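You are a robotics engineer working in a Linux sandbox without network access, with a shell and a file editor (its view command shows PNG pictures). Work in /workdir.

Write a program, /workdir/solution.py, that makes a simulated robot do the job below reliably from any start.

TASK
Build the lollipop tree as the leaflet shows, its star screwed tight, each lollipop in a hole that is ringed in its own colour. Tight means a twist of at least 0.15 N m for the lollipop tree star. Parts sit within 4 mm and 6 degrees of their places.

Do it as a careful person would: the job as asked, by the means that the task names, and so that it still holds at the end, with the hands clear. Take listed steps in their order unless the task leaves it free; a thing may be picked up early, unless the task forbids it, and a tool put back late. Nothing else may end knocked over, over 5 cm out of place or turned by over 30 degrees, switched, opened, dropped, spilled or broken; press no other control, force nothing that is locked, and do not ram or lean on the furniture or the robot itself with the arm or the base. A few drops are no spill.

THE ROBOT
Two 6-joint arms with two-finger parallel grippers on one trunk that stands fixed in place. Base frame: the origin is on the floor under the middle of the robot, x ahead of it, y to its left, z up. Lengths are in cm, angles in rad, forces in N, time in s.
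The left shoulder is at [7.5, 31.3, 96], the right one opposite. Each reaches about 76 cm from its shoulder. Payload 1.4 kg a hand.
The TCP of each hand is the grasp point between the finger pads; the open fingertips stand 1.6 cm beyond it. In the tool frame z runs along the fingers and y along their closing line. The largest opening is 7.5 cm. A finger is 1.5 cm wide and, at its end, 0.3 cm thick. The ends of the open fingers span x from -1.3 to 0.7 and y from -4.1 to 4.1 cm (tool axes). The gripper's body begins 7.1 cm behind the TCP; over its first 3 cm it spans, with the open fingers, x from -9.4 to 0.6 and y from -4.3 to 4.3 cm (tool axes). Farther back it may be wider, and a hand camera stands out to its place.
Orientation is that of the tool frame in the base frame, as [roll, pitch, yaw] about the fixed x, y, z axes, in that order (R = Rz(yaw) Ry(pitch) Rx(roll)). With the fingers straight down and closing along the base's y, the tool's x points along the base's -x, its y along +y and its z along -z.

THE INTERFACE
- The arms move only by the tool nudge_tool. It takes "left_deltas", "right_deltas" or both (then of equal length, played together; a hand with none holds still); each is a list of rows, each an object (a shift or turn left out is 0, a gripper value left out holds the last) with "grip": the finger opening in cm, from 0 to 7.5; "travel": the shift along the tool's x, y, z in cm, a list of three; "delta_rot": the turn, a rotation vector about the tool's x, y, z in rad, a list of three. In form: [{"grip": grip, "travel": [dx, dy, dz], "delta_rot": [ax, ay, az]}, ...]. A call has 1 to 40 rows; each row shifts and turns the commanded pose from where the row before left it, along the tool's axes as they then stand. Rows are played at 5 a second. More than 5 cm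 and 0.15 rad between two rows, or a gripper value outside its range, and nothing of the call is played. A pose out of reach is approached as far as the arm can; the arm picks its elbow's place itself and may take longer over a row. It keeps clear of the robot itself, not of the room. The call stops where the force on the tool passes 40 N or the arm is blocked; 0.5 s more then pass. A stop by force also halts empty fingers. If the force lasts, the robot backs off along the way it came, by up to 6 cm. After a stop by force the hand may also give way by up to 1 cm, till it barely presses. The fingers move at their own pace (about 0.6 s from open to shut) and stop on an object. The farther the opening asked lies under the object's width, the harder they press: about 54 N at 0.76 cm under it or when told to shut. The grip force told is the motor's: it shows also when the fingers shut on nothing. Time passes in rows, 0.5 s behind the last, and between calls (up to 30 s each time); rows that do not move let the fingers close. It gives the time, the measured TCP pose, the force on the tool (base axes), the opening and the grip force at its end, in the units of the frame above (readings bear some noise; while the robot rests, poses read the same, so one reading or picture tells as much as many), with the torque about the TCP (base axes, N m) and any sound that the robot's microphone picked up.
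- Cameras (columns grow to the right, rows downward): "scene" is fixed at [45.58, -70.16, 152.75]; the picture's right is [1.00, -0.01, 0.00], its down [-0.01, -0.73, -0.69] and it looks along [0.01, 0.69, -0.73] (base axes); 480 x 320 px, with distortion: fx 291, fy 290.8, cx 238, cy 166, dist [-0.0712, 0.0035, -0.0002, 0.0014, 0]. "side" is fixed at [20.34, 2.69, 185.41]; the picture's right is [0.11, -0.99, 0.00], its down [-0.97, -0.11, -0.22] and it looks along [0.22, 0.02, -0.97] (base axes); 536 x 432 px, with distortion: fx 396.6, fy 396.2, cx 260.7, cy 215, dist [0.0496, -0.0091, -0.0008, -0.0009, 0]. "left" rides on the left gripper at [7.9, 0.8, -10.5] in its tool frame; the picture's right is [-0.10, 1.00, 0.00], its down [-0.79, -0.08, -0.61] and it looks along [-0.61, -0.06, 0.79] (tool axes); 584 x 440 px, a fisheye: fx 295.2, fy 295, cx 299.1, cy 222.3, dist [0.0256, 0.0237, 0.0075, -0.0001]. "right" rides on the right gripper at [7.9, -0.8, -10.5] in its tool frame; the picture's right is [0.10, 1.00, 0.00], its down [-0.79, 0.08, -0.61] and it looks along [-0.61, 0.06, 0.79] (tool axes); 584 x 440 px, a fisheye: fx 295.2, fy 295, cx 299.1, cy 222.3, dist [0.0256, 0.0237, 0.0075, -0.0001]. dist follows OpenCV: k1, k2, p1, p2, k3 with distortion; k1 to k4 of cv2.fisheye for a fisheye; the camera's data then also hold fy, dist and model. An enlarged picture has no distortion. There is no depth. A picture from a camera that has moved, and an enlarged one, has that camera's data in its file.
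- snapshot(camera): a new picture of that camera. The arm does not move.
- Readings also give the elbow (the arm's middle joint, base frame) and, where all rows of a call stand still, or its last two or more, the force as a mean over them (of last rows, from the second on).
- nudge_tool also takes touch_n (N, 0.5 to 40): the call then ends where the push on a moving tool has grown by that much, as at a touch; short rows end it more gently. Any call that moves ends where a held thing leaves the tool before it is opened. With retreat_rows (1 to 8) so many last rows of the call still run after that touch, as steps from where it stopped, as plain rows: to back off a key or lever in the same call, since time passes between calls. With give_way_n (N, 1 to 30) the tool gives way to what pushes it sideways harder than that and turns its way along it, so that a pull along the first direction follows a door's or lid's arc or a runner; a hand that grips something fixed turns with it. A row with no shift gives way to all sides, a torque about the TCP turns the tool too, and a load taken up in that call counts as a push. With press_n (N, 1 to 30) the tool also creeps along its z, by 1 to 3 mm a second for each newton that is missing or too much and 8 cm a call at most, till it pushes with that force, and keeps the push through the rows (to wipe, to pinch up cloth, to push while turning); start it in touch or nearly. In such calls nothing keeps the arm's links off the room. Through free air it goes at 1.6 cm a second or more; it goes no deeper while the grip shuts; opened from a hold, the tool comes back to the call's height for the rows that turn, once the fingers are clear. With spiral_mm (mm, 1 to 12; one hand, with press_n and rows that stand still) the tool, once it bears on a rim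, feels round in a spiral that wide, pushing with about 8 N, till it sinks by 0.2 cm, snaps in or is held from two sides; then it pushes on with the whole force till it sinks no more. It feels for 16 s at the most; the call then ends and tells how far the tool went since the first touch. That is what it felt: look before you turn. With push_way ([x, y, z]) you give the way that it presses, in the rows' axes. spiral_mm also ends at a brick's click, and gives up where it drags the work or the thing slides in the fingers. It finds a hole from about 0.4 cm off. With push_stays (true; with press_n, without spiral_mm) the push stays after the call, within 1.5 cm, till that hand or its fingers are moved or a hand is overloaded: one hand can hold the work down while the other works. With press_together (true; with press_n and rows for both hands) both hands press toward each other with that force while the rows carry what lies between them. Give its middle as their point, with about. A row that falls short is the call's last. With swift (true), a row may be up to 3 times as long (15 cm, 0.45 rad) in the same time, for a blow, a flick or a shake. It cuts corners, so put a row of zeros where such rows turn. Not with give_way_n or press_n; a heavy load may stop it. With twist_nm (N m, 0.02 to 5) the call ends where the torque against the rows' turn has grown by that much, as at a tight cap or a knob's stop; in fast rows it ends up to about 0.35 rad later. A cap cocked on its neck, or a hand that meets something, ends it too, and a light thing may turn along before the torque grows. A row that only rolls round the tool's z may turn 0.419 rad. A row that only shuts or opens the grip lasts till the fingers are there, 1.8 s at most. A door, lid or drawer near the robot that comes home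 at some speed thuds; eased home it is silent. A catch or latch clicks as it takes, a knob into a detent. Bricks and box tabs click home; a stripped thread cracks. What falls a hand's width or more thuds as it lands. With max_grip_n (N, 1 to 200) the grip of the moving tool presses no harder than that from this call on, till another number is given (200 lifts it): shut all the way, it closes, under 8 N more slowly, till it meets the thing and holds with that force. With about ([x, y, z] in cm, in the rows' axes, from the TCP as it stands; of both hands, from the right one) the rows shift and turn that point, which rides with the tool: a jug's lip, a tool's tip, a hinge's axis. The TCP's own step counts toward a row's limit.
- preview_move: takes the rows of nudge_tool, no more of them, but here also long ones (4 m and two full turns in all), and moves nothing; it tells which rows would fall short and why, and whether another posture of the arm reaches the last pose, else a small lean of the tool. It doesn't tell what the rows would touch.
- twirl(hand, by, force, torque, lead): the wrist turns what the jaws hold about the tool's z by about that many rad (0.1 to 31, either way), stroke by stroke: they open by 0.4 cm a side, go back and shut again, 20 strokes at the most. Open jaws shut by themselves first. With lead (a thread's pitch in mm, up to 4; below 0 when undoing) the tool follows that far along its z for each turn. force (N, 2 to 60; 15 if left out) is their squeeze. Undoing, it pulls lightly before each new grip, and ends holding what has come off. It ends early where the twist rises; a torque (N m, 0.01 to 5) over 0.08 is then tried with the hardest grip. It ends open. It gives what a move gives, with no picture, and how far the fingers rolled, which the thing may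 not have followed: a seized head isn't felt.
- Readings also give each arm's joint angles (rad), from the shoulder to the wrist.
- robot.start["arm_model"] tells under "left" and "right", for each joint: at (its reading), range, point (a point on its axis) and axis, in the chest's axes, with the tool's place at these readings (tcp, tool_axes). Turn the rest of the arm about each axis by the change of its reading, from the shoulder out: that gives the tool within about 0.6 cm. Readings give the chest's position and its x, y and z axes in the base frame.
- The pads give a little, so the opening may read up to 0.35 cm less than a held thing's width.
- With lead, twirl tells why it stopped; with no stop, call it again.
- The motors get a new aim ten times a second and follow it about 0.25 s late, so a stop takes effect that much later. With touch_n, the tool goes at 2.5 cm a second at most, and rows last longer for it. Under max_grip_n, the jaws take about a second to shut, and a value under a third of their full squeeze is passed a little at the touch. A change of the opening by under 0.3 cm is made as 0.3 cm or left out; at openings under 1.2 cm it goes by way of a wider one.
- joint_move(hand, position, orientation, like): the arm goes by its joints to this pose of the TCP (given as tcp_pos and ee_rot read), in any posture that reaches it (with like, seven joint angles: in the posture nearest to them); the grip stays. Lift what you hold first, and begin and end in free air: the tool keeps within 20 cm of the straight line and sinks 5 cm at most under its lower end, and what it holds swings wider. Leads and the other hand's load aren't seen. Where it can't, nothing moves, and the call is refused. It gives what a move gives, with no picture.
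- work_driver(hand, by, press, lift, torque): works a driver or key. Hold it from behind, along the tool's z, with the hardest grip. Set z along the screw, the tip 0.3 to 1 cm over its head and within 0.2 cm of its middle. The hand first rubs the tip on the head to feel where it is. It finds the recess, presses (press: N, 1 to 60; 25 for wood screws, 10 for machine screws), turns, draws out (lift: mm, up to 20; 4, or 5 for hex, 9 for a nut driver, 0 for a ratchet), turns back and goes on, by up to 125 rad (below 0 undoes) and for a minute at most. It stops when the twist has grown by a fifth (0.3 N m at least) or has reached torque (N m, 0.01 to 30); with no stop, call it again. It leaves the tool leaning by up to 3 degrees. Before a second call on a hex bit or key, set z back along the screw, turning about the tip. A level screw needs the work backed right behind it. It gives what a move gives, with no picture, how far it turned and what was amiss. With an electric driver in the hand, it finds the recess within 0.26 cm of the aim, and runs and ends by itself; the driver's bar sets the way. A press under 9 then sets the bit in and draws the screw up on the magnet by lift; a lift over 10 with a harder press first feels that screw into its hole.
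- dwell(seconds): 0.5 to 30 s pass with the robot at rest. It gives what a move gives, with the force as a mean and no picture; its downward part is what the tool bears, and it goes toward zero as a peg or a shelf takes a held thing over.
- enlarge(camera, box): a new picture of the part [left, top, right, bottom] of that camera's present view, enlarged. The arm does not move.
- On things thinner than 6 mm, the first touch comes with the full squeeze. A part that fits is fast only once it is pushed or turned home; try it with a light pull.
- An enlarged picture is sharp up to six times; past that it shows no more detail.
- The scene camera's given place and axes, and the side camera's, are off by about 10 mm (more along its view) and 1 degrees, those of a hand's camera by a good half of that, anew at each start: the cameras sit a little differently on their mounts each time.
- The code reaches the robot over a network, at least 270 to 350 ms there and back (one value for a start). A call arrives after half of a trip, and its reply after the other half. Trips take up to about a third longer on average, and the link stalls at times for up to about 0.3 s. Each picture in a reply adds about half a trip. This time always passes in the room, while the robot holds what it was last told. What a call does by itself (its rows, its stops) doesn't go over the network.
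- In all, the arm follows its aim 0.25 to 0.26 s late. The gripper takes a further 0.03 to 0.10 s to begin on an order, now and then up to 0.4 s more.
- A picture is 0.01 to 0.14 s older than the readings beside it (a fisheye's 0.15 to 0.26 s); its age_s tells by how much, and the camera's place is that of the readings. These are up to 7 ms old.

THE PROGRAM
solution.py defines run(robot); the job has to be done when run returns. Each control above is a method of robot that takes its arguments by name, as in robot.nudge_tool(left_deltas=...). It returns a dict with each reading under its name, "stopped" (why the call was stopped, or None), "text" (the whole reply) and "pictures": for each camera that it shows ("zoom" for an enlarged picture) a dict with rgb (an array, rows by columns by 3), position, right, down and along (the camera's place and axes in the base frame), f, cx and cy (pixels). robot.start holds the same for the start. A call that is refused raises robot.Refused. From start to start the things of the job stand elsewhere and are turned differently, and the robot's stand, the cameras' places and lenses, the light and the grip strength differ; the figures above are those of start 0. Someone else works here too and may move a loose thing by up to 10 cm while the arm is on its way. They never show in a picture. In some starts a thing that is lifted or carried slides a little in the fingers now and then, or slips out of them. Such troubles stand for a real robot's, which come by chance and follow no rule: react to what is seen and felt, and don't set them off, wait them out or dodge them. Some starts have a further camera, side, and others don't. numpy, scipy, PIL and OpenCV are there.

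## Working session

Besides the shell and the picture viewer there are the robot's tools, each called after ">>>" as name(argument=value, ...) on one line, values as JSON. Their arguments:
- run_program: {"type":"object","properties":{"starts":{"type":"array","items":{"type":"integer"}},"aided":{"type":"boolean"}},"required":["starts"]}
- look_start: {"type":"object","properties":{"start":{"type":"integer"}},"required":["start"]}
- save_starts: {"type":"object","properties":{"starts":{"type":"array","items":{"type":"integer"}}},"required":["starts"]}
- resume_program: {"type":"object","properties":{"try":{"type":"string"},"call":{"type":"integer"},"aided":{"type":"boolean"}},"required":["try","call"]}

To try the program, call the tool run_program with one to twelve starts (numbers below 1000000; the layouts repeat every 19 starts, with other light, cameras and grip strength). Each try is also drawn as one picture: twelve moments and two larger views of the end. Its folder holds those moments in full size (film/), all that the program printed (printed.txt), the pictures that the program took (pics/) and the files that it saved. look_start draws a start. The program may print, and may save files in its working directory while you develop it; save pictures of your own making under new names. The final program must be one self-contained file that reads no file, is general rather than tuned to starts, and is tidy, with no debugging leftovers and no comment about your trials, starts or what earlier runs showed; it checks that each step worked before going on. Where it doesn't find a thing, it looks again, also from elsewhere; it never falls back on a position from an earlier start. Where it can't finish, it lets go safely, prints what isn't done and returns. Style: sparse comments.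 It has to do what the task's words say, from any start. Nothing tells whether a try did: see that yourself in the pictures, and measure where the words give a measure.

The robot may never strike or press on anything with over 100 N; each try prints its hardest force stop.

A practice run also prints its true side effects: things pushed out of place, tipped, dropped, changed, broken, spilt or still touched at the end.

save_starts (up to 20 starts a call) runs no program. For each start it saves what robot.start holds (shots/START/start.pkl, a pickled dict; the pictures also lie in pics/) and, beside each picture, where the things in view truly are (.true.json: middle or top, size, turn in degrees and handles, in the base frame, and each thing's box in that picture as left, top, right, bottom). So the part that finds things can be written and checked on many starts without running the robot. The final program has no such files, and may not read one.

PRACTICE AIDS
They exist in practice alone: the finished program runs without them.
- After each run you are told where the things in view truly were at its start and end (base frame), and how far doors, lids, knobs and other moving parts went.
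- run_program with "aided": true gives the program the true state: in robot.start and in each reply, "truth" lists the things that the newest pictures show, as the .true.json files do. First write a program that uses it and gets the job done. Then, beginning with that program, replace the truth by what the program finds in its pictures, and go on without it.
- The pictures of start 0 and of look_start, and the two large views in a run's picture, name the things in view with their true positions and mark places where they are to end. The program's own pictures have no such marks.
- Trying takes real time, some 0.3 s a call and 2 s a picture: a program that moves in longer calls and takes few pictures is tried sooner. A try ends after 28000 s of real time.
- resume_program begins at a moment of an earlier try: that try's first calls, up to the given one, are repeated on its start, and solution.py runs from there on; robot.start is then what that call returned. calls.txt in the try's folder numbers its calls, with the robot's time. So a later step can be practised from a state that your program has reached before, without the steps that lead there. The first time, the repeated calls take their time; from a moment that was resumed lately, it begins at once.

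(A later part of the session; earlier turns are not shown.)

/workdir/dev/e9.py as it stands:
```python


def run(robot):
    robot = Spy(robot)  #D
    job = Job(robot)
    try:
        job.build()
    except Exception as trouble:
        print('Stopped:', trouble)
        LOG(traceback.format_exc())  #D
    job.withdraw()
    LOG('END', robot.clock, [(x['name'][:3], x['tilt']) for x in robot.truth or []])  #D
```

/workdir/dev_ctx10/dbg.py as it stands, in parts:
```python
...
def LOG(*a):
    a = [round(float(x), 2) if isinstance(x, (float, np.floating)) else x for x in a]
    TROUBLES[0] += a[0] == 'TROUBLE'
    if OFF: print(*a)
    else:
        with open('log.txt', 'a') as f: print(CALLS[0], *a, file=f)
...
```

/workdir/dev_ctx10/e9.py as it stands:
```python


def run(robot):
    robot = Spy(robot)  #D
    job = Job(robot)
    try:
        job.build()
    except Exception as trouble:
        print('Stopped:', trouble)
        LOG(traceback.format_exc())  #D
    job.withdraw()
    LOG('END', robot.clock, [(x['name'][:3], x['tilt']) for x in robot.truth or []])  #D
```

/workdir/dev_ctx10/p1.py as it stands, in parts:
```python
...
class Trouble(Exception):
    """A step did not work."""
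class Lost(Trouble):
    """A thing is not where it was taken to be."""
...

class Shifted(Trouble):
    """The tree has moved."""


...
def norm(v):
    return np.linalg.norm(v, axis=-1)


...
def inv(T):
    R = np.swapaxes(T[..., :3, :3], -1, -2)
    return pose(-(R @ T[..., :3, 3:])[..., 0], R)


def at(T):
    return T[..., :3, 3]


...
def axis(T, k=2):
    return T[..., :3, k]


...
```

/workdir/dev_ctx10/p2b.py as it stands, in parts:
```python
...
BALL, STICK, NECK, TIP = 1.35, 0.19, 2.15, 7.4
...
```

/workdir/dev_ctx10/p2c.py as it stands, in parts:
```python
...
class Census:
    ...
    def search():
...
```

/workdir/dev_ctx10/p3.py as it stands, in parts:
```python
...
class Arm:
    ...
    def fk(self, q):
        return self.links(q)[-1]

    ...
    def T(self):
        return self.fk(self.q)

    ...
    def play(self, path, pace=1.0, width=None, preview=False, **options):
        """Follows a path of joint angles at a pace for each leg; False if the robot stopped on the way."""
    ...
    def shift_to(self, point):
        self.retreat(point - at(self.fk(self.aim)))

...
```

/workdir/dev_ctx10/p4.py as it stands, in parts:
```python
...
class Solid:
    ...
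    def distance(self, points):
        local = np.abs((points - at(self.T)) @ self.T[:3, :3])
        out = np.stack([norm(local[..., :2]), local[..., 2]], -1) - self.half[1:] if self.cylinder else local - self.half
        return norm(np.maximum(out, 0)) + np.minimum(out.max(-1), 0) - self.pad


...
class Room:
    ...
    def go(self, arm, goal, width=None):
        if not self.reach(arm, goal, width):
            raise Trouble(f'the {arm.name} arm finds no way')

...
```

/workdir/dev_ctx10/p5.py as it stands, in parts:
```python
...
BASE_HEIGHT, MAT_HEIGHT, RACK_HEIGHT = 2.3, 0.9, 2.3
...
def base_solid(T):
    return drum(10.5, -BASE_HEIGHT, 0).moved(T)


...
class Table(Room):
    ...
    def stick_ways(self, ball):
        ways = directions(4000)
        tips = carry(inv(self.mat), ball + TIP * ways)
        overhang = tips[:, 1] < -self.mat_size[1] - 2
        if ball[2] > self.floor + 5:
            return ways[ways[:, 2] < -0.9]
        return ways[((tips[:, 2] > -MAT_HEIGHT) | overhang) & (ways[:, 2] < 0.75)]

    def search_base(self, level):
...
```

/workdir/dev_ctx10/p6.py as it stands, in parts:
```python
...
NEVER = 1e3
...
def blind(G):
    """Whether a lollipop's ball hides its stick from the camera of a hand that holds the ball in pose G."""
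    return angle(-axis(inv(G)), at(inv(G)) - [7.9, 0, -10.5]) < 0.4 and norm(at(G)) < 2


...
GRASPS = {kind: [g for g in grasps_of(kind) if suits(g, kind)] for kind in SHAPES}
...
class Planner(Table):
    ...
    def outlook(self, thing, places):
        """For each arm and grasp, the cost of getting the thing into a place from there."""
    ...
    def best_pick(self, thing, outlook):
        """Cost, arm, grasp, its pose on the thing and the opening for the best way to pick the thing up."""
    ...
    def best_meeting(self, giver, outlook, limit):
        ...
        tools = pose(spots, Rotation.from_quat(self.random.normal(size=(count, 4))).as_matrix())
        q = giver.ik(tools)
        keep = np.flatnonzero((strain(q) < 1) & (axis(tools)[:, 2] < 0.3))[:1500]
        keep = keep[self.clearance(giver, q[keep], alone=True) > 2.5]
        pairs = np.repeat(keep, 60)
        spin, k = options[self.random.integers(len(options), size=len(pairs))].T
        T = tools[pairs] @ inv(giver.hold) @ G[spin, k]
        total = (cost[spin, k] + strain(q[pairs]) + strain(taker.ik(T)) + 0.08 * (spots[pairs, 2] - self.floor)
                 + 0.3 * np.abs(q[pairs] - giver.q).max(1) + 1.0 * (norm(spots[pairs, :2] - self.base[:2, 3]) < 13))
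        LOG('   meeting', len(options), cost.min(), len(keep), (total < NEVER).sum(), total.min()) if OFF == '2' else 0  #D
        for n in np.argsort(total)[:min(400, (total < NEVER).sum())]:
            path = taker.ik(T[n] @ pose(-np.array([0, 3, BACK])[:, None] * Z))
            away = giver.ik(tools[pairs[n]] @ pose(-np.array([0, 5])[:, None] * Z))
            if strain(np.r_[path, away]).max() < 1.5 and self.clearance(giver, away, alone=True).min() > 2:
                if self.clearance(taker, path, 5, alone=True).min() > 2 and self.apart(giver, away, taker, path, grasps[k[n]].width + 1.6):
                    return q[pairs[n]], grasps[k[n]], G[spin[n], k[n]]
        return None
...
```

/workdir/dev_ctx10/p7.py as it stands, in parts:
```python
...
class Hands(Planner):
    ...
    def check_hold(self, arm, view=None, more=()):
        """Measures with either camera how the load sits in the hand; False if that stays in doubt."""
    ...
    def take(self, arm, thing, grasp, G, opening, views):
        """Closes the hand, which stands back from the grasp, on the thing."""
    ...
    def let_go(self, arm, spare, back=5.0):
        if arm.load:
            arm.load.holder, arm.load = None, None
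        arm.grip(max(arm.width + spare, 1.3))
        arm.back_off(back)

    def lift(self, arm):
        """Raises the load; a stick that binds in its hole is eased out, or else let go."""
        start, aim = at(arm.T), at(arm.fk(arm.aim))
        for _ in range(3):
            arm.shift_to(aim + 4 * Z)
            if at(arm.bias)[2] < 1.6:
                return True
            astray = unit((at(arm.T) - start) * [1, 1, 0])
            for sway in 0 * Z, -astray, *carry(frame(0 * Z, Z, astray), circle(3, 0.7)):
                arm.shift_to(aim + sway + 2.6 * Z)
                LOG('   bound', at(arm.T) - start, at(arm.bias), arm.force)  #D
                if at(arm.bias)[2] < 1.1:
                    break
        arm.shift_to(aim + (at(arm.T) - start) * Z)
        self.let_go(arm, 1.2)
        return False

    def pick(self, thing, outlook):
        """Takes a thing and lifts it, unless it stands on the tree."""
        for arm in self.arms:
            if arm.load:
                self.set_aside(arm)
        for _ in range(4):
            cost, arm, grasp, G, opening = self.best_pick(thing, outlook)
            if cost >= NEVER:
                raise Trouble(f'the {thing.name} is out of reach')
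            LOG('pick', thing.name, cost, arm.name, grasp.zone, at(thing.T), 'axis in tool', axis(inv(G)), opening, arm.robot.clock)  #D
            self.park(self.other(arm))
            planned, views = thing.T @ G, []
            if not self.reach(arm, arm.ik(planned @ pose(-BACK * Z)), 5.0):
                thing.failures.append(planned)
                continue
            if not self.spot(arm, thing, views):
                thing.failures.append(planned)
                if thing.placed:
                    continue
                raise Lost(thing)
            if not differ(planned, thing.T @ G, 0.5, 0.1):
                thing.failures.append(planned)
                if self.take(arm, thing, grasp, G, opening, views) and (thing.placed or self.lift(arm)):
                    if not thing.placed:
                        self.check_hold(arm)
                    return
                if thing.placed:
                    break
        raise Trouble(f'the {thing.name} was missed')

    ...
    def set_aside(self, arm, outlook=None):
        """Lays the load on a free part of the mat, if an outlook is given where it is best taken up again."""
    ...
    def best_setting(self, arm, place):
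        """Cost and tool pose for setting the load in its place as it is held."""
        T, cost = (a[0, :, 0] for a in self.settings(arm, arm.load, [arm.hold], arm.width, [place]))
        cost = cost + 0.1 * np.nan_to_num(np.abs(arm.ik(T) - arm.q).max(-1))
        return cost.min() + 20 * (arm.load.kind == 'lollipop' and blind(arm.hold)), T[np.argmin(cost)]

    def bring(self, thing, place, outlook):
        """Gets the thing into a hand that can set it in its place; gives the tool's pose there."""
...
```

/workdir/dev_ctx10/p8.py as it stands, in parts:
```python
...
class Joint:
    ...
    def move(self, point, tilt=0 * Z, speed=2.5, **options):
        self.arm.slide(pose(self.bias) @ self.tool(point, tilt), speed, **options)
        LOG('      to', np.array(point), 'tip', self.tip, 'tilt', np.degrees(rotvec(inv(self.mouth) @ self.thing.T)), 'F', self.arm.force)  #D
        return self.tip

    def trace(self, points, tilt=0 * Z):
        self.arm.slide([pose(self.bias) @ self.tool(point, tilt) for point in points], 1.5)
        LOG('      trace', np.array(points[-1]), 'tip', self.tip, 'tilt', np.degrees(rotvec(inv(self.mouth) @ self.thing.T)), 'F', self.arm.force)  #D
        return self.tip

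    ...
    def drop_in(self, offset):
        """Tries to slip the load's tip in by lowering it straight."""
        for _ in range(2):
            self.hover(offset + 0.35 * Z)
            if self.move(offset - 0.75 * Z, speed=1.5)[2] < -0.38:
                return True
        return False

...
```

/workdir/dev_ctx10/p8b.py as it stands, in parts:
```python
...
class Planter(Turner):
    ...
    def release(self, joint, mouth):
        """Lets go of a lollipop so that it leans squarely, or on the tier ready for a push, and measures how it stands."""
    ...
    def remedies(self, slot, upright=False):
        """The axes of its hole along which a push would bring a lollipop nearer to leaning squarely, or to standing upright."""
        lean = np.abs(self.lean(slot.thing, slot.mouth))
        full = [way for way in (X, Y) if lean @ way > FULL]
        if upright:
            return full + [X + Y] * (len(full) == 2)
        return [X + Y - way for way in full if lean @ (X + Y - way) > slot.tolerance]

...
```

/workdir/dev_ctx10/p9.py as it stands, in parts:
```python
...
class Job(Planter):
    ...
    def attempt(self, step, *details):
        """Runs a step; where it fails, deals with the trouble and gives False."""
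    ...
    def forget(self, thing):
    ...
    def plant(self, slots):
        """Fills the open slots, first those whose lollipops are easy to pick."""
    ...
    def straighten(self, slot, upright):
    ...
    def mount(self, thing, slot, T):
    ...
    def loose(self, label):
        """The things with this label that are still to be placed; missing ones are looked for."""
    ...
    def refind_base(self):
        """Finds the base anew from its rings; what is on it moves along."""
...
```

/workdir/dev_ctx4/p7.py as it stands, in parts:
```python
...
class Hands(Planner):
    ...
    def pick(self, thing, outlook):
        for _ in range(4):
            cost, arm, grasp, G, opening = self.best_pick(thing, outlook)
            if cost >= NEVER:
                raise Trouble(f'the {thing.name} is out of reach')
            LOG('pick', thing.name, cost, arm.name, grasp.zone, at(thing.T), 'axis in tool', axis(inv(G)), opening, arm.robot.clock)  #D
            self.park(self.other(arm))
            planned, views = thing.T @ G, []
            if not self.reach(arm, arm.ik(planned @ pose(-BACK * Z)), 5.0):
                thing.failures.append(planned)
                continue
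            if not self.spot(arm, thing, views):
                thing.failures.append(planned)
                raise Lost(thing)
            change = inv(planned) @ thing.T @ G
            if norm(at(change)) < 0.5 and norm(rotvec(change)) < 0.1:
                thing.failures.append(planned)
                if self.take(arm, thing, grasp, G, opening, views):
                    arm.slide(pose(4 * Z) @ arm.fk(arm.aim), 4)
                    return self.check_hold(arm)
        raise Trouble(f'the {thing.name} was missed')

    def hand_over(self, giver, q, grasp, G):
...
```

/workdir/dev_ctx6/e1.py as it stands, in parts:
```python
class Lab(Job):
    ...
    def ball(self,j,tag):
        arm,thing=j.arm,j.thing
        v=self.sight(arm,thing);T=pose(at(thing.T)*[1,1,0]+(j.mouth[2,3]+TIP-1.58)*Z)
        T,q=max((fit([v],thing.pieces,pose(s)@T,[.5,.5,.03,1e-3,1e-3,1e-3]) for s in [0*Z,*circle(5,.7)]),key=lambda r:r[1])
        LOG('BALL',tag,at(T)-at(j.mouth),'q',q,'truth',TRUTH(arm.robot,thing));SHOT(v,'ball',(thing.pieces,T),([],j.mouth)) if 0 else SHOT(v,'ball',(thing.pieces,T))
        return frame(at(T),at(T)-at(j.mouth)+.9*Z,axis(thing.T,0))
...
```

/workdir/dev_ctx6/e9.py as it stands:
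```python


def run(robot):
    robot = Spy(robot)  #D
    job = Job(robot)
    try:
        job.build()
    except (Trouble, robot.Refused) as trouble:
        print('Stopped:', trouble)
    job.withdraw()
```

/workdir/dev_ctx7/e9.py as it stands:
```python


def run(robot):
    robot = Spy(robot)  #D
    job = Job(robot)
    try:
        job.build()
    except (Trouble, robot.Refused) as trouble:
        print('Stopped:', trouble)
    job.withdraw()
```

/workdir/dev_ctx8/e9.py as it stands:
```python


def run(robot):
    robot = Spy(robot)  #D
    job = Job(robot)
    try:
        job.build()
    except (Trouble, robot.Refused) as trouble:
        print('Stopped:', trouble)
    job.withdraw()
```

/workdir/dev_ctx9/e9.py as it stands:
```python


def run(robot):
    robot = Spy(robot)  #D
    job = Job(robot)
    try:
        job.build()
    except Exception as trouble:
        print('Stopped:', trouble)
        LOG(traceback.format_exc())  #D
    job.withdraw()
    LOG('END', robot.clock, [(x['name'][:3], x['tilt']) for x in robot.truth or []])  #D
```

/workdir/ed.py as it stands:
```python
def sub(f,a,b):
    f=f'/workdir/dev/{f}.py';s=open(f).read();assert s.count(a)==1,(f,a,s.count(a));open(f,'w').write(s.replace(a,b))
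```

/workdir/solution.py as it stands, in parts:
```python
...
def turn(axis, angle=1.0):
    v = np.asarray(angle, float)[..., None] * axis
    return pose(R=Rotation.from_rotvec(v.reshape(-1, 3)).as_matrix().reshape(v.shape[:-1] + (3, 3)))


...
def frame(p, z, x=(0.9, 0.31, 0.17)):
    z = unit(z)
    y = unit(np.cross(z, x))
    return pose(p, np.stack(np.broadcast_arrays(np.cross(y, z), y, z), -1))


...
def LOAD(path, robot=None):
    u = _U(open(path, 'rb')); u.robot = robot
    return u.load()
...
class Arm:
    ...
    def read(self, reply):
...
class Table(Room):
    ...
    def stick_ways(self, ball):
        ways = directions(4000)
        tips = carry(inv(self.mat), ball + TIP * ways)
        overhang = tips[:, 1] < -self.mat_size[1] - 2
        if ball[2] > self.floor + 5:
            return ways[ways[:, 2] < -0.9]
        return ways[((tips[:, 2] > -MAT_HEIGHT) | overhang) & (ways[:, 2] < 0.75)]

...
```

```bash
cd /workdir; export OMP_NUM_THREADS=1 OPENBLAS_NUM_THREADS=1; cat > e.py <<'E'
from ed import sub
sub('p1','''class Shifted(Trouble):''','''class Blocked(Trouble):
    """No hand can get at a thing."""


class Shifted(Trouble):''')
sub('p8','''            if self.move(offset - 0.75 * Z, speed=1.5)[2] < -0.38:
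                return True
        return False''','''            if self.trace([offset - 0.75 * Z, offset - 0.75 * Z + 0.55 * self.down])[2] < -0.42:
                return True
            self.move(offset + 1.2 * Z)
        return False''')
sub('p7','''        """Raises the load; a stick that binds in its hole is eased out, or else let go."""
        start, aim = at(arm.T), at(arm.fk(arm.aim))
        for _ in range(3):
            arm.shift_to(aim + 4 * Z)
            if at(arm.bias)[2] < 1.6:
                return True
''','''        """Raises the load; a stick that binds in its hole is eased out, or else let go."""
        thing, start = arm.load, at(arm.T)
        # The shoulder's friction is taken up first, or the wrist would run ahead and wedge the stick.
        arm.play([arm.aim - [0, 0.012, 0, 0, 0, 0]])
        aim = at(arm.fk(arm.aim)) - 0.5 * Z
        for _ in range(8):
            arm.shift_to(aim + 4 * Z)
            LOG('   lifted', at(arm.T) - start, at(arm.bias)) if axis(thing.T)[2] > 0.9 else 0  #D
            if at(arm.bias)[2] < 1.6:
                return
''')
sub('p7','''        self.let_go(arm, 1.2)
        return False

    def pick''','''        self.let_go(arm, 1.2)
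        raise Lost(thing)

    def pick''')
sub('p7','''                raise Trouble(f'the {thing.name} is out of reach')''','''                raise Blocked(f'the {thing.name} is out of reach')''')
sub('p7','''                if self.take(arm, thing, grasp, G, opening, views) and (thing.placed or self.lift(arm)):
                    if not thing.placed:
                        self.check_hold(arm)
''','''                if self.take(arm, thing, grasp, G, opening, views):
                    if not thing.placed:
                        self.lift(arm)
                        self.check_hold(arm)
''')
sub('p7','''        return cost.min() + 20 * (arm.load.kind == 'lollipop' and blind(arm.hold)), T[np.argmin(cost)]''',
'''        poor = arm.grasp.zone == 'ball' and (blind(arm.hold) or at(inv(arm.hold))[2] > 1.35)
        return cost.min() + 20 * poor, T[np.argmin(cost)]''')
sub('p6','''+ 1.0 * (norm(spots[pairs, :2] - self.base[:2, 3]) < 13))''','''+ 2.0 * (norm(spots[pairs, :2] - self.base[:2, 3]) < 14))''')
sub('p5','''        if ball[2] > self.floor + 5:
            return ways[ways[:, 2] < -0.9]
        return ways[((tips[:, 2] > -MAT_HEIGHT) | overhang) & (ways[:, 2] < 0.75)]''','''        if ball[2] > self.floor + 5:
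            return ways[ways[:, 2] < -0.9]
        clear = base_solid(self.base).distance(ball + np.linspace(2, TIP, 6)[:, None, None] * ways).min(0) > -0.4
        return ways[((tips[:, 2] > -MAT_HEIGHT) | overhang) & (ways[:, 2] < 0.75) & clear]''')
E
python e.py; sed -n '/def survey/,$p' dev/p5.py
```

```text
    def survey(self):
        self.views = []
        level = self.arms[0].shoulder[2]
        self.fixtures = [block((18, -90, 0), (120, 90, level - 3.5))]
        for arm in self.arms:
            self.go(arm, arm.rest, 7.5)
        self.base = self.search_base(level - 19)
        self.keep_high(15.5)
        for arm in self.arms:
            self.circle_base(arm, 9)
            self.park(arm)
        self.base, rings, self.ring_colours = ring_sights(self.views)
        self.base = calibrate(self.arms, self.base, rings)
        self.keep_high(13.5)
        for arm in self.arms:
            self.cover(arm, level_grid(self.base @ pose([0, 31 * arm.side, 0]), (-17, 17), (-15, 16), 3).reshape(-1, 3), 8, self.views)
            self.park(arm)
        SAVE('survey', (self, getattr(self.arms[0].robot, 'start').get('truth')))  #D
        self.take_stock(rings)

    def keep_high(self, height):
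        x, _, z = at(self.base)
        self.fixtures = [block((18, -90, 0), (120, 90, z + height)), block((x + 13, -90, 0), (120, 90, 170))]

    @property
    def floor(self):
        return self.base[2, 3] - BASE_HEIGHT

    def take_stock(self, rings):
        for view in self.views:
            view.place()
        balls = [b for colour in SWEETS for b in [(colour, *b) for b in find_balls(self.views, colour)] if len(b[2]) > 5]
        sights = [(v, k, carry(inv(v.T), [min(round_spots(v, colour), key=lambda p: angle(p - at(v.T), ball - at(v.T)))])[0])
                  for k, (colour, ball, shown) in enumerate(balls) for v in shown]
        self.map_table()
        inset = np.array([(self.mat_size - np.abs(carry(inv(self.mat), [ball])[0, :2])).min() for _, ball, _ in balls])
        levels = np.where(np.abs(inset) > 0.7, BALL - BASE_HEIGHT - MAT_HEIGHT * (inset < 0), 99)
        self.base = calibrate(self.arms, self.base, rings, sights, levels)
        for view in self.views:
            view.place()
        self.map_table()
        for name in WANTED:
            self.things += self.find(name, self.views)[:WANTED[name]]
        self.map_racks()

    def map_table(self):
        """The mat, the table under it, the leaflet that leans behind it and the corner where the shelf stands."""
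        points = level_grid(pose([*self.base[:2, 3], self.floor]), (-30, 30), (-60, 60), 0.4)
        mat = ndimage.binary_opening(top_view(self.views, points, ['mat'], ['table', 'wood', 'white', 'brown']), iterations=2)
        labels = ndimage.label(ndimage.binary_closing(mat, np.ones((3, 7))))[0]
        mat = filled_hull(labels == np.bincount(labels.ravel())[1:].argmax() + 1)
        self.mat, self.mat_size = next(rectangles(mat, points, 0))
        x, y = self.mat_size
        solids = [block((-x, -y, -3), (x, y, 0)), block((-x - 4, -y - 3, -8), (x + 40, y + 50, -MAT_HEIGHT)),
                  block((x + 1.5, -y - 60, -70), (x + 40, -y - 3, 110)), block((x + 24, -y - 60, -70), (x + 40, y + 50, 110))]
        points = level_grid(self.mat @ pose(-MAT_HEIGHT * Z), (x, x + 10), (-y, y), 0.4)
        for T, (depth, width) in rectangles(top_view(self.views, points, ['white'], ['table', 'wood', 'mat']), points, 40):
            solids.append(block((0, -width - 1, -25), (36, width + 1, 0.5)).moved(inv(self.mat) @ T @ pose(-depth * X) @ turn(Y, -1.1)))
        self.fixtures = [s.moved(self.mat) for s in solids]

    def map_racks(self):
        trunk = np.vstack([np.zeros((0, 4))] + [spheres(t.T, FILLING['trunk']) for t in self.things if t.kind == 'trunk'])
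        x, y = self.mat_size - 0.7
        wooden = True
        for height in (0.2, RACK_HEIGHT):
            points = level_grid(self.mat @ pose(height * Z), (-x, x), (-y, y), 0.2)
            wooden &= top_view(self.views, points, ['wood', 'table', 'brown'], ['mat', 'dark', 'steel', 'white', 'yellow'], trunk)
        wooden = ndimage.binary_opening(ndimage.binary_fill_holes(wooden), np.ones((8, 8)))
        for T, half in rectangles(wooden, points, 17):
            self.fixtures.append(block([*-half, -RACK_HEIGHT], [*half, 0]).moved(T))
            LOG('   rack', at(inv(self.base) @ T), rotvec(inv(self.base) @ T)[2], 2 * half) if OFF == '2' else 0  #D

    def find(self, name, views, around=None):
        """The things of this name that the views show, on the whole table or around a point, the surest first."""
        x, y = self.mat_size
        corners = carry(self.mat, brick([-x - 6, x + 16], [-y - 5, y + 18], [-1, 10]))
        low, high = corners.min(0), corners.max(0)
        if around is not None:
            low, high = np.maximum(low, around - [16, 16, 20]), np.minimum(high, around + [16, 16, 20])
        if name in SWEETS:
            balls = sorted(find_balls(views, name), key=lambda b: -len(b[1]))
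            return [lollipop_at(views, name, ball, shown, self.stick_ways(ball)) for ball, shown in balls
                    if (low - [0, 0, 2] < ball).all() and (ball < high).all() and base_solid(self.base).distance(ball) > 0.7]
        if name == 'tier':
            return [t for t in [find_tier(views, self.floor + DISC)] if t]
        if self.census is None or self.census.views is not views:
            self.census = Census(views, low, high)
        return [t for t in [find_trunk(self.census, self.floor) if name == 'trunk' else find_small(self.census, name)] if t]

    def stick_ways(self, ball):
        ways = directions(4000)
        tips = carry(inv(self.mat), ball + TIP * ways)
        overhang = tips[:, 1] < -self.mat_size[1] - 2
        if ball[2] > self.floor + 5:
            return ways[ways[:, 2] < -0.9]
        clear = base_solid(self.base).distance(ball + np.linspace(2, TIP, 6)[:, None, None] * ways).min(0) > -0.4
        return ways[((tips[:, 2] > -MAT_HEIGHT) | overhang) & (ways[:, 2] < 0.75) & clear]

    def search_base(self, level):
        for x, y in (45, 0), (45, 12), (45, -12), (56, 0), (34, 0), (45, 25), (45, -25):
            for arm in self.arms:
                q = self.lookouts(arm, [x, y, level], 34, 40)
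                if len(q) and self.reach(arm, q[np.argmax(-axis(arm.fk(q) @ arm.eye)[:, 2] - 0.2 * np.abs(q - arm.q).max(1))]):
                    view = self.look(arm)
                    spot = spot_base(view)
                    if spot:
                        self.views.append(view)
                        return spot[0]
                self.park(arm)
        raise Trouble('the base is not in sight')

    def circle_base(self, arm, count):
        """Takes pictures of the base in postures that differ as much as they can."""
        self.park(self.other(arm))
        q = self.lookouts(arm, at(self.base), 24, 40, 5000)
        rings = carry(inv(arm.fk(q) @ arm.eye), carry(self.base, BASE_HOLES))
        q = q[(arm.lens.sample(unhidden(arm.lens), arm.lens.pixel(rings)) > 0.5).sum(1) >= 9]
        traits, chosen = q * [2, 1, 1, 1, 1, 0.6], [0]
        while len(chosen) < min(count + 4, len(q)):
            chosen.append(np.argmax(norm(traits[:, None] - traits[chosen]).min(1)))
        todo, spare, good = list(q[chosen[:count]]), list(q[chosen[count:]]), 0
        while todo:
            self.reach(arm, todo.pop(np.argmin(np.abs(np.array(todo) - arm.q).max(1))))
            self.views.append(self.look(arm))
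            if spot_base(self.views[-1]):
                good += 1
            elif spare:
                todo.append(spare.pop(0))
        if good < 5:
            raise Trouble(f'the {arm.name} camera cannot make out the base')

    def cover(self, arm, points, count, known, near=20, enlarge=None):
        """Adds pictures to the known ones that show the points from new directions."""
        def worth(E):
            c = carry(inv(E), points)
            rays = unit(points - at(E)[..., None, :])
            shown = arm.lens.sample(unhidden(arm.lens), arm.lens.pixel(c)) * (c[..., 2] > 0.55 * norm(c))
            return shown * np.clip((50 - norm(c)) / 20, 0, 1) * np.clip(-2.5 * rays[..., 2] - 1, 0, 1), rays

        q = self.lookouts(arm, self.random.permutation(points), near, 40, 5000)[:400]
        gain, rays = worth(arm.fk(q) @ arm.eye)
        counted = 0
        for _ in range(min(count, len(q))):
            for view in known[counted:]:
                had, ways = worth(view.T)
                gain = gain * (1 - had * (0.4 + 0.6 * np.exp(-(angle(rays, ways) / 0.4) ** 2)))
            counted = len(known)
            best = np.argmax(gain.sum(1) / (4 + np.abs(q - arm.q).max(1)))
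            gain[best] = 0
            if self.reach(arm, q[best], 7.5):
                known.append(self.look(arm, enlarge))
```

```bash
cd /workdir; export OMP_NUM_THREADS=1 OPENBLAS_NUM_THREADS=1; cat > e.py <<'E'
from ed import sub
sub('p8b','''        self.pick(thing, dict.fromkeys(self.arms, np.array([g.finish for g in GRASPS['lollipop']])))
''','''        self.pick(thing, dict.fromkeys(self.arms, FROM_ABOVE))
''')
sub('p8b','''DEPTH = {False: 1.6, True: 1.48}
''','''DEPTH = {False: 1.6, True: 1.48}
FROM_ABOVE = np.array([grasp.finish for grasp in GRASPS['lollipop']])
''')
sub('p9','''        for _ in range(3):
            self.plant(lower)''','''        for _ in range(5):
            self.plant(lower)''')
sub('p9','''            # A push away from the trunk is apt to shake the tree, so those come before the others on the tier.
''','''            if todo and (rounds_left < 4 or all(slot.blocked for slot, _ in todo)):
                for slot in [slot for slot, _ in todo if slot.blocked][:1]:
                    if self.attempt(self.make_room, slot.thing, dict.fromkeys(self.arms, FROM_ABOVE)):
                        self.straighten(slot, False)
                        return
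            # A push away from the trunk is apt to shake the tree, so those come before the others on the tier.
''')
sub('p9','''        self.label, self.mouth, self.thing = label, mouth, None
''','''        self.label, self.mouth, self.thing, self.blocked = label, mouth, None, False
''')
sub('p9','''        for _ in range(5):
            choices = slot.thing and self.remedies(slot, upright)''','''        slot.blocked = False
        for _ in range(5):
            choices = slot.thing and self.remedies(slot, upright)''')
sub('p9','''            if not self.attempt(self.set_again, slot.thing, slot.mouth):
                self.attempt(self.refind_base)
                return
''','''            slot.thing.failures = []
            slot.blocked = self.best_pick(slot.thing, dict.fromkeys(self.arms, FROM_ABOVE))[0] >= NEVER
            if slot.blocked:
                return
            if not self.attempt(self.set_again, slot.thing, slot.mouth):
                self.attempt(self.refind_base)
                return

    def make_room(self, thing, outlook):
        """Takes out the one or two lollipops that keep the hands from a thing."""
        standing = [slot for slot in self.slots if slot.kind == 'lollipop' and slot.thing not in (None, thing)]
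        near, things = sorted(standing, key=lambda slot: norm((slot.thing.middle - thing.middle)[:2]))[:6], self.things
        for group in [*itertools.combinations(near, 1), *itertools.combinations(near, 2)]:
            self.things = [t for t in things if all(t is not slot.thing for slot in group)]
            cost, self.things = self.best_pick(thing, outlook)[0], things
            if cost < NEVER:
                LOG('ROOM', thing.name, [(s.label, s.mouth) for s in group], cost)  #D
                for slot in sorted(group, key=lambda slot: -slot.upper):
                    self.pull_out(slot)
                return
        raise Trouble(f'there is no way to the {thing.name}')

    def pull_out(self, slot):
        thing = slot.thing
        self.pick(thing, dict.fromkeys(self.arms, FROM_ABOVE))
        arm, slot.thing, thing.placed = thing.holder, None, False
        self.lift(arm)
        self.check_hold(arm)
        with contextlib.suppress(Lost):
            self.set_aside(arm)
        self.forget(thing)
''')
sub('p9','''        if min(costs) < min(limit + min(cost.min() for cost in outlook.values()), NEVER):
            thing = loose[np.argmin(costs)]
            self.mount(thing, slot, self.bring(thing, place, outlook))
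''','''        # What has fallen onto the base comes first, before it is fenced in.
        fallen = [k for k, t in enumerate(loose) if slot.kind == 'lollipop' and not t.holder and base_solid(self.base).distance(t.middle) < 2]
        k = min(fallen or range(len(loose)), key=costs.__getitem__)
        if fallen and costs[k] >= NEVER:
            self.make_room(loose[k], outlook)
        elif not fallen and costs[k] >= min(limit + min(cost.min() for cost in outlook.values()), NEVER):
            return
        self.mount(loose[k], slot, self.bring(loose[k], place, outlook))
''')
sub('p9','''            self.release(joint, slot.mouth)
        else:''','''            self.release(joint, slot.mouth)
            if not slot.upper and norm((at(joint.hole) - at(self.base @ slot.home))[:2]) > 0.5:
                self.refind_base()
        else:''')
sub('p1','''class Blocked(Trouble):
    """No hand can get at a thing."""


''','')
sub('p7','raise Blocked(','raise Trouble(')
sub('dbg',"s.__dict__.setdefault('tolerance', .15 if s.upper else .2)","s.__dict__.setdefault('tolerance', .15 if s.upper else .2); s.blocked = False")
E
python e.py; sed -n '/    def finish/,/    def attempt/p' dev/p9.py
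```

```text
    def finish(self, lower, upper):
        """Straightens the lollipops, which a jolt may upset again, till one look finds them all well or one missing."""
        slots = lower + upper
        for rounds_left in range(7, -1, -1):
            seen = all([self.attempt(self.inspect, lower), self.attempt(self.inspect, upper)])
            if not all(slot.thing for slot in slots):
                return
            # On the tier even a square lean is close to the limit, so those are set upright while there is time.
            todo = [(slot, slot.upper and rounds_left > 1) for slot in slots]
            todo = [(slot, upright) for slot, upright in todo if self.remedies(slot, upright)]
            LOG('ROUND', rounds_left, seen, [s.label for s, _ in todo], self.arms[0].robot.clock); SAVE(f'at{CALLS[0]}', (self,))  #D
            if seen and not todo:
                return
            if todo and (rounds_left < 4 or all(slot.blocked for slot, _ in todo)):
                for slot in [slot for slot, _ in todo if slot.blocked][:1]:
                    if self.attempt(self.make_room, slot.thing, dict.fromkeys(self.arms, FROM_ABOVE)):
                        self.straighten(slot, False)
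                        return
            # A push away from the trunk is apt to shake the tree, so those come before the others on the tier.
            for slot, upright in sorted(todo, key=lambda item: item[1] and 1 + (self.lean(item[0].thing, item[0].mouth)[0] > -FULL)):
                self.straighten(slot, upright)

    def attempt(self, step, *details):
```

```bash
cd /workdir; ls runs/057_start15 | grep -v pkl; ls runs/057_start15/film | head -20; ls runs/057_start15/pics | tail -5; grep -h "turn " runs/057_start15/log.txt | tail -8; grep -h "turn " runs/057_start7/log.txt | tail -5;  grep -h "turn " runs/057_start0/log.txt | tail -5; for r in 049_start1 049_start9 054_start11 054_start16 054_start6 056_start13 057_start0 057_start2 057_start7 057_start15; do echo $r $(awk '/FILLED red/{f=1} /FILLED pink/{c++} c>=1 && c<4 && /   tree/' runs/$r/log.txt | sed 's/\[/ /g; s/\]/ /g' | awk '$10>.5{printf "%.1f ", $8}' | cut -c1-60) "| lower" $(awk '/FILLED pink/{exit} /   tree/' runs/$r/log.txt | tail -n 14 | head -6 | sed 's/\[/ /g; s/\]/ /g' | awk '{printf "%.1f ", $8}'); done
```

```text
calls.txt
dbg
film
film.png
log.txt
pics
printed.txt
solution.py
00_0s.png
01_52s.png
02_138s.png
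03_256s.png
04_395s.png
05_751s.png
06_928s.png
07_1275s.png
08_1575s.png
09_1936s.png
10_2637s.png
11_2914s.png
989_zoom.png
995_zoom.json
995_zoom.png
999_zoom.json
999_zoom.png
487       turn 84.47 w 1.18 M -0.02 net -0.11
488       turn 87.47 w 1.18 M 0.36 net 0.27
489       turn 90.47 w 1.18 M 0.44 net 0.35
447       turn 63.22 w 1.15 M 0.06 net -0.01
448       turn 66.22 w 1.15 M 0.35 net 0.28
449       turn 69.22 w 1.15 M 0.42 net 0.35
497       turn 45.0 w 1.18 M 0.32 net 0.23
498       turn 48.0 w 1.18 M 0.3 net 0.21
499       turn 51.0 w 1.18 M 0.37 net 0.28
500       turn 54.0 w 1.18 M 0.41 net 0.32
049_start1 0.6 1.3 1.5 1.6 -2.9 -2.0 -1.9 -1.7 | lower 0.4 0.4 0.4 0.2 0.4 0.4
049_start9 -2.9 -2.9 -1.2 -1.0 -1.1 -1.1 -4.9 -4.9 -5.4 -5.5 -5.3 -5.3 | lower -0.2 -0.3 -0.5 -0.5 -0.3 -0.5
054_start11 -2.8 -2.7 -1.4 -1.4 -1.3 -0.6 -0.5 -0.5 -0.9 -0.9 | lower -0.2 -0.1 -0.2 -0.1 0.0 0.1
054_start16 -4.1 -4.3 -4.1 -4.1 -4.1 -3.7 -3.6 -3.7 -4.1 -4.3 | lower 0.0 -0.1 -0.1 -0.0 -0.2 -0.1
054_start6 -2.6 -2.5 -2.1 -2.3 -2.3 -2.3 -2.5 -2.5 -2.5 -2.2 -2.6 | lower 0.0 0.1 0.2 0.1 0.1 0.1
056_start13 -2.7 -2.7 -2.2 -2.1 -2.3 -3.6 -3.6 -3.6 -3.7 -4.0 -4.3 | lower -0.7 -0.8 -0.8 -0.8 -0.8 -0.9
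057_start0 -5.3 -5.4 -4.6 -4.8 -4.6 -4.5 -2.8 -3.0 -3.2 -2.4 -2.1 | lower 0.1 0.1 0.2 0.3 0.3 0.4
057_start2 -4.5 -1.3 -0.3 -0.2 -1.9 -2.2 -2.2 -2.2 -2.1 | lower 0.0 0.0 0.1 0.0 0.2 -0.1
057_start7 -4.7 -4.8 -3.5 -2.3 -2.3 -2.3 -4.7 -5.6 -5.7 -5.5 -5.8 -5.8 | lower -0.7 -0.6 -0.7 -0.8 -0.7 -0.6
057_start15 -4.8 -4.8 -5.0 -5.1 -4.8 -4.8 -5.3 -5.3 -5.5 -5.6 -5.7 -6.1 | lower -1.0 -1.1 -1.0 -1.1 -1.1 -1.1
```

```bash
cd /workdir; export OMP_NUM_THREADS=1 OPENBLAS_NUM_THREADS=1; cat > e.py <<'E'
from ed import sub
sub('p9','''        with contextlib.suppress(Lost):
            self.set_aside(arm)
        self.forget(thing)
''','''        if not self.attempt(self.set_aside, arm):
            self.loose(thing.label)
''')
sub('p8a','turn(Z, 0.065)','turn(Z, 0.09)')
E
python e.py; ./build.sh dev/e9.py; cat > t36.py <<'E'
exec(open('tl.py').read())
import time
t,=LOAD('runs/057_start2/at2375.pkl')
S=[s for s in t.slots if s.kind=='lollipop']
t.pull_out=lambda s:print('pull',s.label,t.best_pick(s.thing,dict.fromkeys(t.arms,FROM_ABOVE))[0])
for s in S:s.thing.failures=[]
t0=time.time();t.make_room(S[0].thing,dict.fromkeys(t.arms,FROM_ABOVE));print(time.time()-t0)
t,=LOAD('runs/057_start7/at1199.pkl')
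t.pull_out=lambda s:print('pull',s.label,t.best_pick(s.thing,dict.fromkeys(t.arms,FROM_ABOVE))[0])
g=[x for x in t.things if x.label=='green' and not x.placed][0];g.T=frame(at(g.T)+[0,0,.14],np.array([-.76,-.63,.16]))
print(base_solid(t.base).distance(g.middle))
slot=[s for s in t.slots if s.label=='green'][-1]
t.make_room(g,t.outlook(g,[t.base@slot.home]))
w=t.stick_ways(at(g.T));print(len(w),w[:,2].min(),(w@[.76,.63,-.16]).max())
E
python t36.py; python -c "import os;os.environ['OFF']='1';exec(open('solution.py').read())"
```

```text
ROOM red lollipop [('orange', array([ 7.12, -5.17,  0.  ])), ('pink', array([ 3.25, -3.25,  9.6 ]))] 20.22
Traceback (most recent call last):
  File "/workdir/t36.py", line 7, in <module>
    t0=time.time();t.make_room(S[0].thing,dict.fromkeys(t.arms,FROM_ABOVE));print(time.time()-t0)
                   ~~~~~~~~~~~^^^^^^^^^^^^^^^^^^^^^^^^^^^^^^^^^^^^^^^^^^^^^
  File "<string>", line 2642, in make_room
  File "<string>", line 2642, in <lambda>
TypeError: The numpy boolean negative, the `-` operator, is not supported, use the `~` operator or the logical_not function instead.
```

```bash
cd /workdir; export OMP_NUM_THREADS=1 OPENBLAS_NUM_THREADS=1; python - <<'E'
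from ed import sub
sub('p9','key=lambda slot: -slot.upper)','key=lambda slot: -slot.mouth[2])')
E
./build.sh dev/e9.py; python t36.py
```

```text
ROOM red lollipop [('orange', array([ 7.12, -5.17,  0.  ])), ('pink', array([ 3.25, -3.25,  9.6 ]))] 20.22
pull pink 2.1038301239377697
pull orange 5.581537438806387
2.583735227584839
1.3030122211334767
ROOM green lollipop [('blue', array([-2.72, -8.37,  0.  ]))] 24.5
pull blue 1.399401241572378
2063 -0.40825 0.9996227563148211
```

```bash
cd /workdir; cat > pst.py <<'E'
import re,sys,glob,numpy as np
V=lambda s:[np.array(x.split(),float) for x in re.findall(r'\[([-0-9. ]+)\]',s)]
f2=lambda v:f'{v[0]:+.1f},{v[1]:+.1f}'
for r in sys.argv[1:]:
  for f in sorted(glob.glob(f'runs/{r}*/log.txt')):
    out=[];cur=None
    for l in open(f):
        if ' push [' in l:
            v=V(l);m=re.search(r"\('(\w)\w+', ([\d.]+)",l);cur=(v,m.groups() if m else None,int(l.split()[0]));op=None;pu=None
        if ' pushed ' in l: pu=V(l)[0]
        if ' opened ' in l: op=V(l)[0]
        if 'PUSHED' in l and cur[0][0][2]>0:
            v,m,c=cur;e=V(l)[0];out.append(f"{'F' if v[0][0]>0 else 'N'}{'L' if v[0][1]>0 else 'R'} {m[0]}{m[1]} {f2(v[1])}>{f2(pu) if pu is not None else '-'}>{f2(e)}{' OK' if abs(e[:2]).max()<.42 else ''}")
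        if 'ROUND' in l: out.append('\n  R'+l.split()[2])
    print(f[5:16],' | '.join(out))
E
python pst.py 054 056_start13 057_start0 057_start15
```

```text
054_start11 
  R7 | FL l1.7 +0.7,+0.6>-0.7,-0.7>-0.7,-0.7 | FL l3.5 -0.7,-0.7>-0.7,+0.1>-0.7,+0.1 | FL l3.5 -0.7,+0.1>+0.1,+0.1>+0.1,+0.1 OK | FR r1.7 +0.7,-0.6>-0.2,+0.2>-0.2,+0.2 OK | NL l1.7 +0.6,-0.6>-0.2,+0.1>-0.2,+0.2 OK | NR r1.7 +0.5,+0.6>-0.1,-0.2>+0.6,+0.5 | NR l1.7 +0.6,+0.5>+0.3,-0.6>+0.3,-0.6 | NR r1.7 +0.3,-0.6>+0.6,+0.1>+0.6,+0.2 | NR l1.7 +0.6,+0.2>-0.1,+0.2>-0.1,+0.2 OK | 
  R6 | 
  R5
054_start16 
  R7 | FL l1.7 +0.6,+0.7>-0.2,-0.0>-0.2,-0.2 OK | FR l1.7 +0.6,-0.6>+0.7,+0.1>+0.7,+0.1 | FR r1.7 +0.7,+0.1>-0.7,+0.6>-0.6,+0.6 | FR r3.5 -0.6,+0.6>-0.7,-0.1>-0.7,-0.1 | FR r3.5 -0.7,-0.1>+0.1,-0.1>+0.2,-0.3 OK | NL l1.7 +0.7,-0.7>-0.1,+0.2>-0.2,+0.2 OK | NR r1.7 +0.7,-0.7>-0.1,+0.1>-0.3,-0.7 | NR r1.7 -0.3,-0.7>-0.1,+0.1>-0.7,+0.4 | NR r3.5 -0.7,+0.4>+0.2,+0.7>+0.1,+0.7 | NR r1.7 +0.1,+0.7>+0.7,-0.3>+0.7,-0.3 | NR l1.7 +0.7,-0.3>-0.1,-0.1>-0.2,-0.0 OK | 
  R6 | FL l4.6 -0.7,-0.7>-0.8,+0.1>-0.7,+0.1 | FL l3.5 -0.7,+0.1>+0.1,-0.6>+0.1,-0.7 | FL l3.5 +0.1,-0.7>+0.1,+0.2>+0.1,+0.3 OK | 
  R5
054_start2/ 
054_start6/ 
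  R7 | FL l1.7 +0.5,+0.6>-0.1,-0.2>-0.1,-0.2 OK | FR l1.7 +0.6,-0.7>+0.6,+0.1>+0.6,+0.1 | FR r1.7 +0.6,+0.1>-0.2,+0.3>-0.1,+0.3 OK | NL l1.7 +0.6,-0.6>-0.1,+0.1>-0.1,+0.1 OK | NR r1.7 +0.6,-0.6>-0.1,+0.1>-0.1,+0.2 OK | 
  R6 | 
  R5 | 
  R4 | FR l3.5 -0.6,+0.6>+0.1,+0.6>+0.2,+0.6 | FR l1.7 +0.2,+0.6>+0.3,-0.1>+0.3,-0.1 OK | NR r1.7 -0.6,-0.6>-0.7,+0.1>-0.6,+0.1 | NR r3.5 -0.6,+0.1>+0.1,+0.1>+0.1,+0.1 OK | FL l1.7 +0.6,+0.3>-0.1,+0.6>-0.1,+0.6 | FL l4.6 -0.1,+0.6>-0.3,-0.6>-0.3,-0.6 | FL l3.5 -0.3,-0.6>-0.6,+0.1>-0.6,+0.1 | FL l3.5 -0.6,+0.1>+0.2,+0.7>+0.2,+0.7 | FL l4.6 +0.2,+0.7>+0.2,-0.1>+0.2,-0.1 OK | NL l1.7 +0.6,-0.6>-0.2,+0.2>-0.2,+0.2 OK | 
  R3 | FR r1.7 +0.7,-0.1>-0.7,-0.1>-0.7,-0.1 | FR l3.5 -0.7,-0.1>+0.1,+0.6>+0.2,+0.7 | FR l1.7 +0.2,+0.7>+0.7,-0.3>+0.7,-0.3 | FR r1.7 +0.7,-0.3>-0.2,-0.2>-0.1,-0.2 OK | 
  R2
056_start13 
  R7 | NR r1.7 -0.7,-0.7>-0.7,+0.1>-0.7,+0.1 | NR r3.5 -0.7,+0.1>+0.1,-0.0>+0.1,-0.1 OK | FL l1.7 +0.5,+0.6>-0.2,-0.1>-0.2,-0.1 OK | FR r1.7 +0.5,+0.5>-0.1,+0.5>-0.1,+0.5 | FR r3.5 -0.1,+0.5>+0.6,-0.2>+0.6,-0.2 | FR r1.7 +0.6,-0.2>-0.2,+0.6>-0.2,+0.5 | FR r3.5 -0.2,+0.5>-0.2,-0.1>-0.2,-0.1 OK | NL l1.7 +0.8,-0.7>-0.1,+0.2>-0.2,+0.2 OK | 
  R6 | 
  R5 | 
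  R4 | 
  R3
057_start0/ 
  R7 | FL l1.7 +0.6,+0.6>-0.1,-0.2>-0.1,-0.2 OK | FR r1.7 +0.7,-0.7>-0.2,+0.1>-0.1,+0.1 OK | NL l1.7 +0.5,+0.6>+0.6,-0.1>+0.6,-0.1 | NL r1.7 +0.6,-0.1>-0.2,+0.0>-0.2,+0.0 OK | NR r1.7 -0.6,-0.6>-0.6,+0.1>-0.5,+0.1 | NR r3.5 -0.5,+0.1>+0.1,+0.0>-0.6,-0.1 | NR l4.6 -0.6,-0.1>+0.1,-0.7>+0.1,-0.7 | NR r3.5 +0.1,-0.7>-0.5,+0.2>-0.5,+0.2 | 
  R6 | NR l4.6 -0.6,+0.2>+0.1,+0.4>+0.1,+0.5 | NR r1.7 +0.1,+0.5>+0.2,-0.1>-0.5,-0.2 | NR l4.6 -0.5,-0.2>+0.2,-0.3>+0.2,-0.3 OK | FL l3.5 -0.2,-0.6>-0.2,+0.1>-0.2,+0.1 OK | 
  R5
057_start15 
  R7 | FR l1.7 -0.6,-0.6>-0.6,+0.2>-0.6,+0.1 | FR r3.5 -0.6,+0.1>+0.3,-0.7>+0.3,-0.7 | FR l1.7 +0.3,-0.7>+0.5,+0.4>+0.6,+0.3 | FR r1.7 +0.6,+0.3>-0.1,+0.2>-0.0,+0.5 | FR r3.5 -0.0,+0.5>+0.7,-0.2>+0.6,-0.1 | FL l1.7 +0.6,+0.6>-0.2,-0.1>-0.6,-0.2 | FL l3.5 -0.6,-0.2>+0.1,-0.0>+0.2,+0.1 OK | NL l1.7 +0.6,-0.6>-0.1,+0.2>-0.1,+0.2 OK | NR l1.7 +0.7,+0.6>-0.1,-0.2>-0.1,-0.1 OK | 
  R6 | FR r1.7 +0.6,-0.2>-0.1,-0.3>-0.1,-0.3 OK | 
  R5
```

>>> run_program(starts=[3,4,5,8,10,14,17,18], aided=true)

```text
start 3: the simulator could not run this start; take another

start 4: the simulator could not run this start; take another

start 5: the program ran to its end; ended at 2832 s after 1494 calls; force stops 0; side effects: none; picture: runs/058_start5/film.png
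truly, at the start (base frame, cm): lollipop tree trunk middle [65.4, 37.8, 75.5], turned -87.0 degrees; lollipop tree upper tier middle [32.7, 43.0, 76.4], turned 37.0 degrees; lollipop tree bead middle [33.0, -11.0, 76.2], turned -90.0 degrees; red ball lollipop middle [51.4, 43.4, 79.3], turned -90.0 degrees; orange ball lollipop middle [47.0, -32.6, 76.2], turned -90.0 degrees; green ball lollipop middle [31.0, -31.3, 76.2], turned -1.0 degrees; blue ball lollipop middle [37.1, 30.9, 76.2], turned 76.0 degrees; purple ball lollipop middle [52.2, -31.6, 76.2], turned 85.0 degrees; red ball lollipop middle [63.8, 26.7, 75.3], turned 144.0 degrees; orange ball lollipop middle [44.4, 31.4, 79.3], turned -90.0 degrees; green ball lollipop middle [39.6, -31.6, 76.2], turned 136.0 degrees; blue ball lollipop middle [45.8, 43.5, 76.2], turned -140.0 degrees; purple ball lollipop middle [57.5, 25.7, 75.3], turned 98.0 degrees; pink ball lollipop middle [44.6, -11.5, 79.3], turned -90.0 degrees; pink ball lollipop middle [47.8, 48.9, 75.3], turned 169.0 degrees; pink ball lollipop middle [51.4, -11.4, 79.3], turned -90.0 degrees
truly, at the end (base frame, cm): lollipop tree trunk middle [43.1, 6.6, 83.6], turned -86.0 degrees; lollipop tree upper tier middle [43.2, 6.6, 86.5], turned 4.0 degrees; lollipop tree bead middle [43.1, 6.6, 89.4], turned -81.0 degrees; red ball lollipop middle [51.6, 6.6, 80.0], turned -174.0 degrees; orange ball lollipop middle [35.8, 12.1, 80.0], turned -63.0 degrees; green ball lollipop middle [45.9, -2.2, 80.0], turned 131.0 degrees; blue ball lollipop middle [40.3, -2.0, 80.0], turned 64.0 degrees; purple ball lollipop middle [50.0, 12.0, 80.0], turned -79.0 degrees; red ball lollipop middle [34.0, 6.6, 80.0], turned -39.0 degrees; orange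 ball lollipop middle [50.5, 1.1, 80.0], turned 167.0 degrees; green ball lollipop middle [40.3, 15.3, 80.0], turned -171.0 degrees; blue ball lollipop middle [46.0, 15.3, 80.0], turned 6.0 degrees; purple ball lollipop middle [35.8, 1.2, 80.0], turned 131.0 degrees; pink ball lollipop middle [39.6, 9.7, 89.7], turned -59.0 degrees; pink ball lollipop middle [40.1, 3.4, 89.7], turned -1.0 degrees; pink ball lollipop middle [46.2, 9.9, 89.7], turned -97.0 degrees
The lollipop tree is built.

start 8: the simulator could not run this start; take another

start 10: the program ran to its end; ended at 3326 s after 1729 calls; force stops 0; side effects: none; picture: runs/058_start10/film.png
truly, at the start (base frame, cm): lollipop tree trunk middle [34.5, 22.3, 82.9], turned 46.0 degrees; lollipop tree upper tier middle [34.4, 45.5, 76.4], turned -146.0 degrees; lollipop tree bead middle [28.0, -16.0, 76.2], turned -90.0 degrees; red ball lollipop middle [46.1, 41.6, 76.2], turned -122.0 degrees; orange ball lollipop middle [46.6, -22.4, 79.3], turned -90.0 degrees; green ball lollipop middle [42.5, -39.9, 75.3], turned 31.0 degrees; blue ball lollipop middle [39.6, 20.6, 79.3], turned -90.0 degrees; purple ball lollipop middle [46.6, -28.4, 79.3], turned -90.0 degrees; red ball lollipop middle [49.9, 23.3, 76.2], turned 9.0 degrees; orange ball lollipop middle [25.5, 34.3, 76.2], turned -95.0 degrees; green ball lollipop middle [46.6, -34.4, 79.3], turned -90.0 degrees; blue ball lollipop middle [31.9, 32.8, 76.2], turned -49.0 degrees; purple ball lollipop middle [36.8, 33.3, 76.2], turned 175.0 degrees; pink ball lollipop middle [39.6, -16.5, 79.3], turned -90.0 degrees; pink ball lollipop middle [46.6, 32.6, 79.3], turned -90.0 degrees; pink ball lollipop middle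 [46.4, -16.4, 79.3], turned -90.0 degrees
truly, at the end (base frame, cm): lollipop tree trunk middle [35.6, 2.0, 83.6], turned -1.0 degrees; lollipop tree upper tier middle [35.6, 2.1, 86.5], turned 178.0 degrees; lollipop tree bead middle [35.6, 2.0, 89.4], turned -137.0 degrees; red ball lollipop middle [27.3, 2.3, 80.0], turned -26.0 degrees; orange ball lollipop middle [42.3, -3.7, 80.0], turned -12.0 degrees; green ball lollipop middle [33.2, 10.8, 80.0], turned 69.0 degrees; blue ball lollipop middle [38.4, 10.3, 80.0], turned -110.0 degrees; purple ball lollipop middle [28.0, -2.9, 80.0], turned -70.0 degrees; red ball lollipop middle [44.8, 1.6, 80.0], turned 99.0 degrees; orange ball lollipop middle [28.6, 7.8, 80.0], turned 112.0 degrees; green ball lollipop middle [37.7, -6.5, 80.0], turned -31.0 degrees; blue ball lollipop middle [32.5, -6.5, 80.0], turned -100.0 degrees; purple ball lollipop middle [42.8, 7.2, 80.0], turned 1.0 degrees; pink ball lollipop middle [32.6, 5.4, 89.7], turned -128.0 degrees; pink ball lollipop middle [38.9, 5.0, 89.7], turned -127.0 degrees; pink ball lollipop middle [38.9, -1.3, 89.7], turned -126.0 degrees
The lollipop tree is built.

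start 14: the simulator could not run this start; take another

start 17: the simulator could not run this start; take another

start 18: the simulator could not run this start; take another
```

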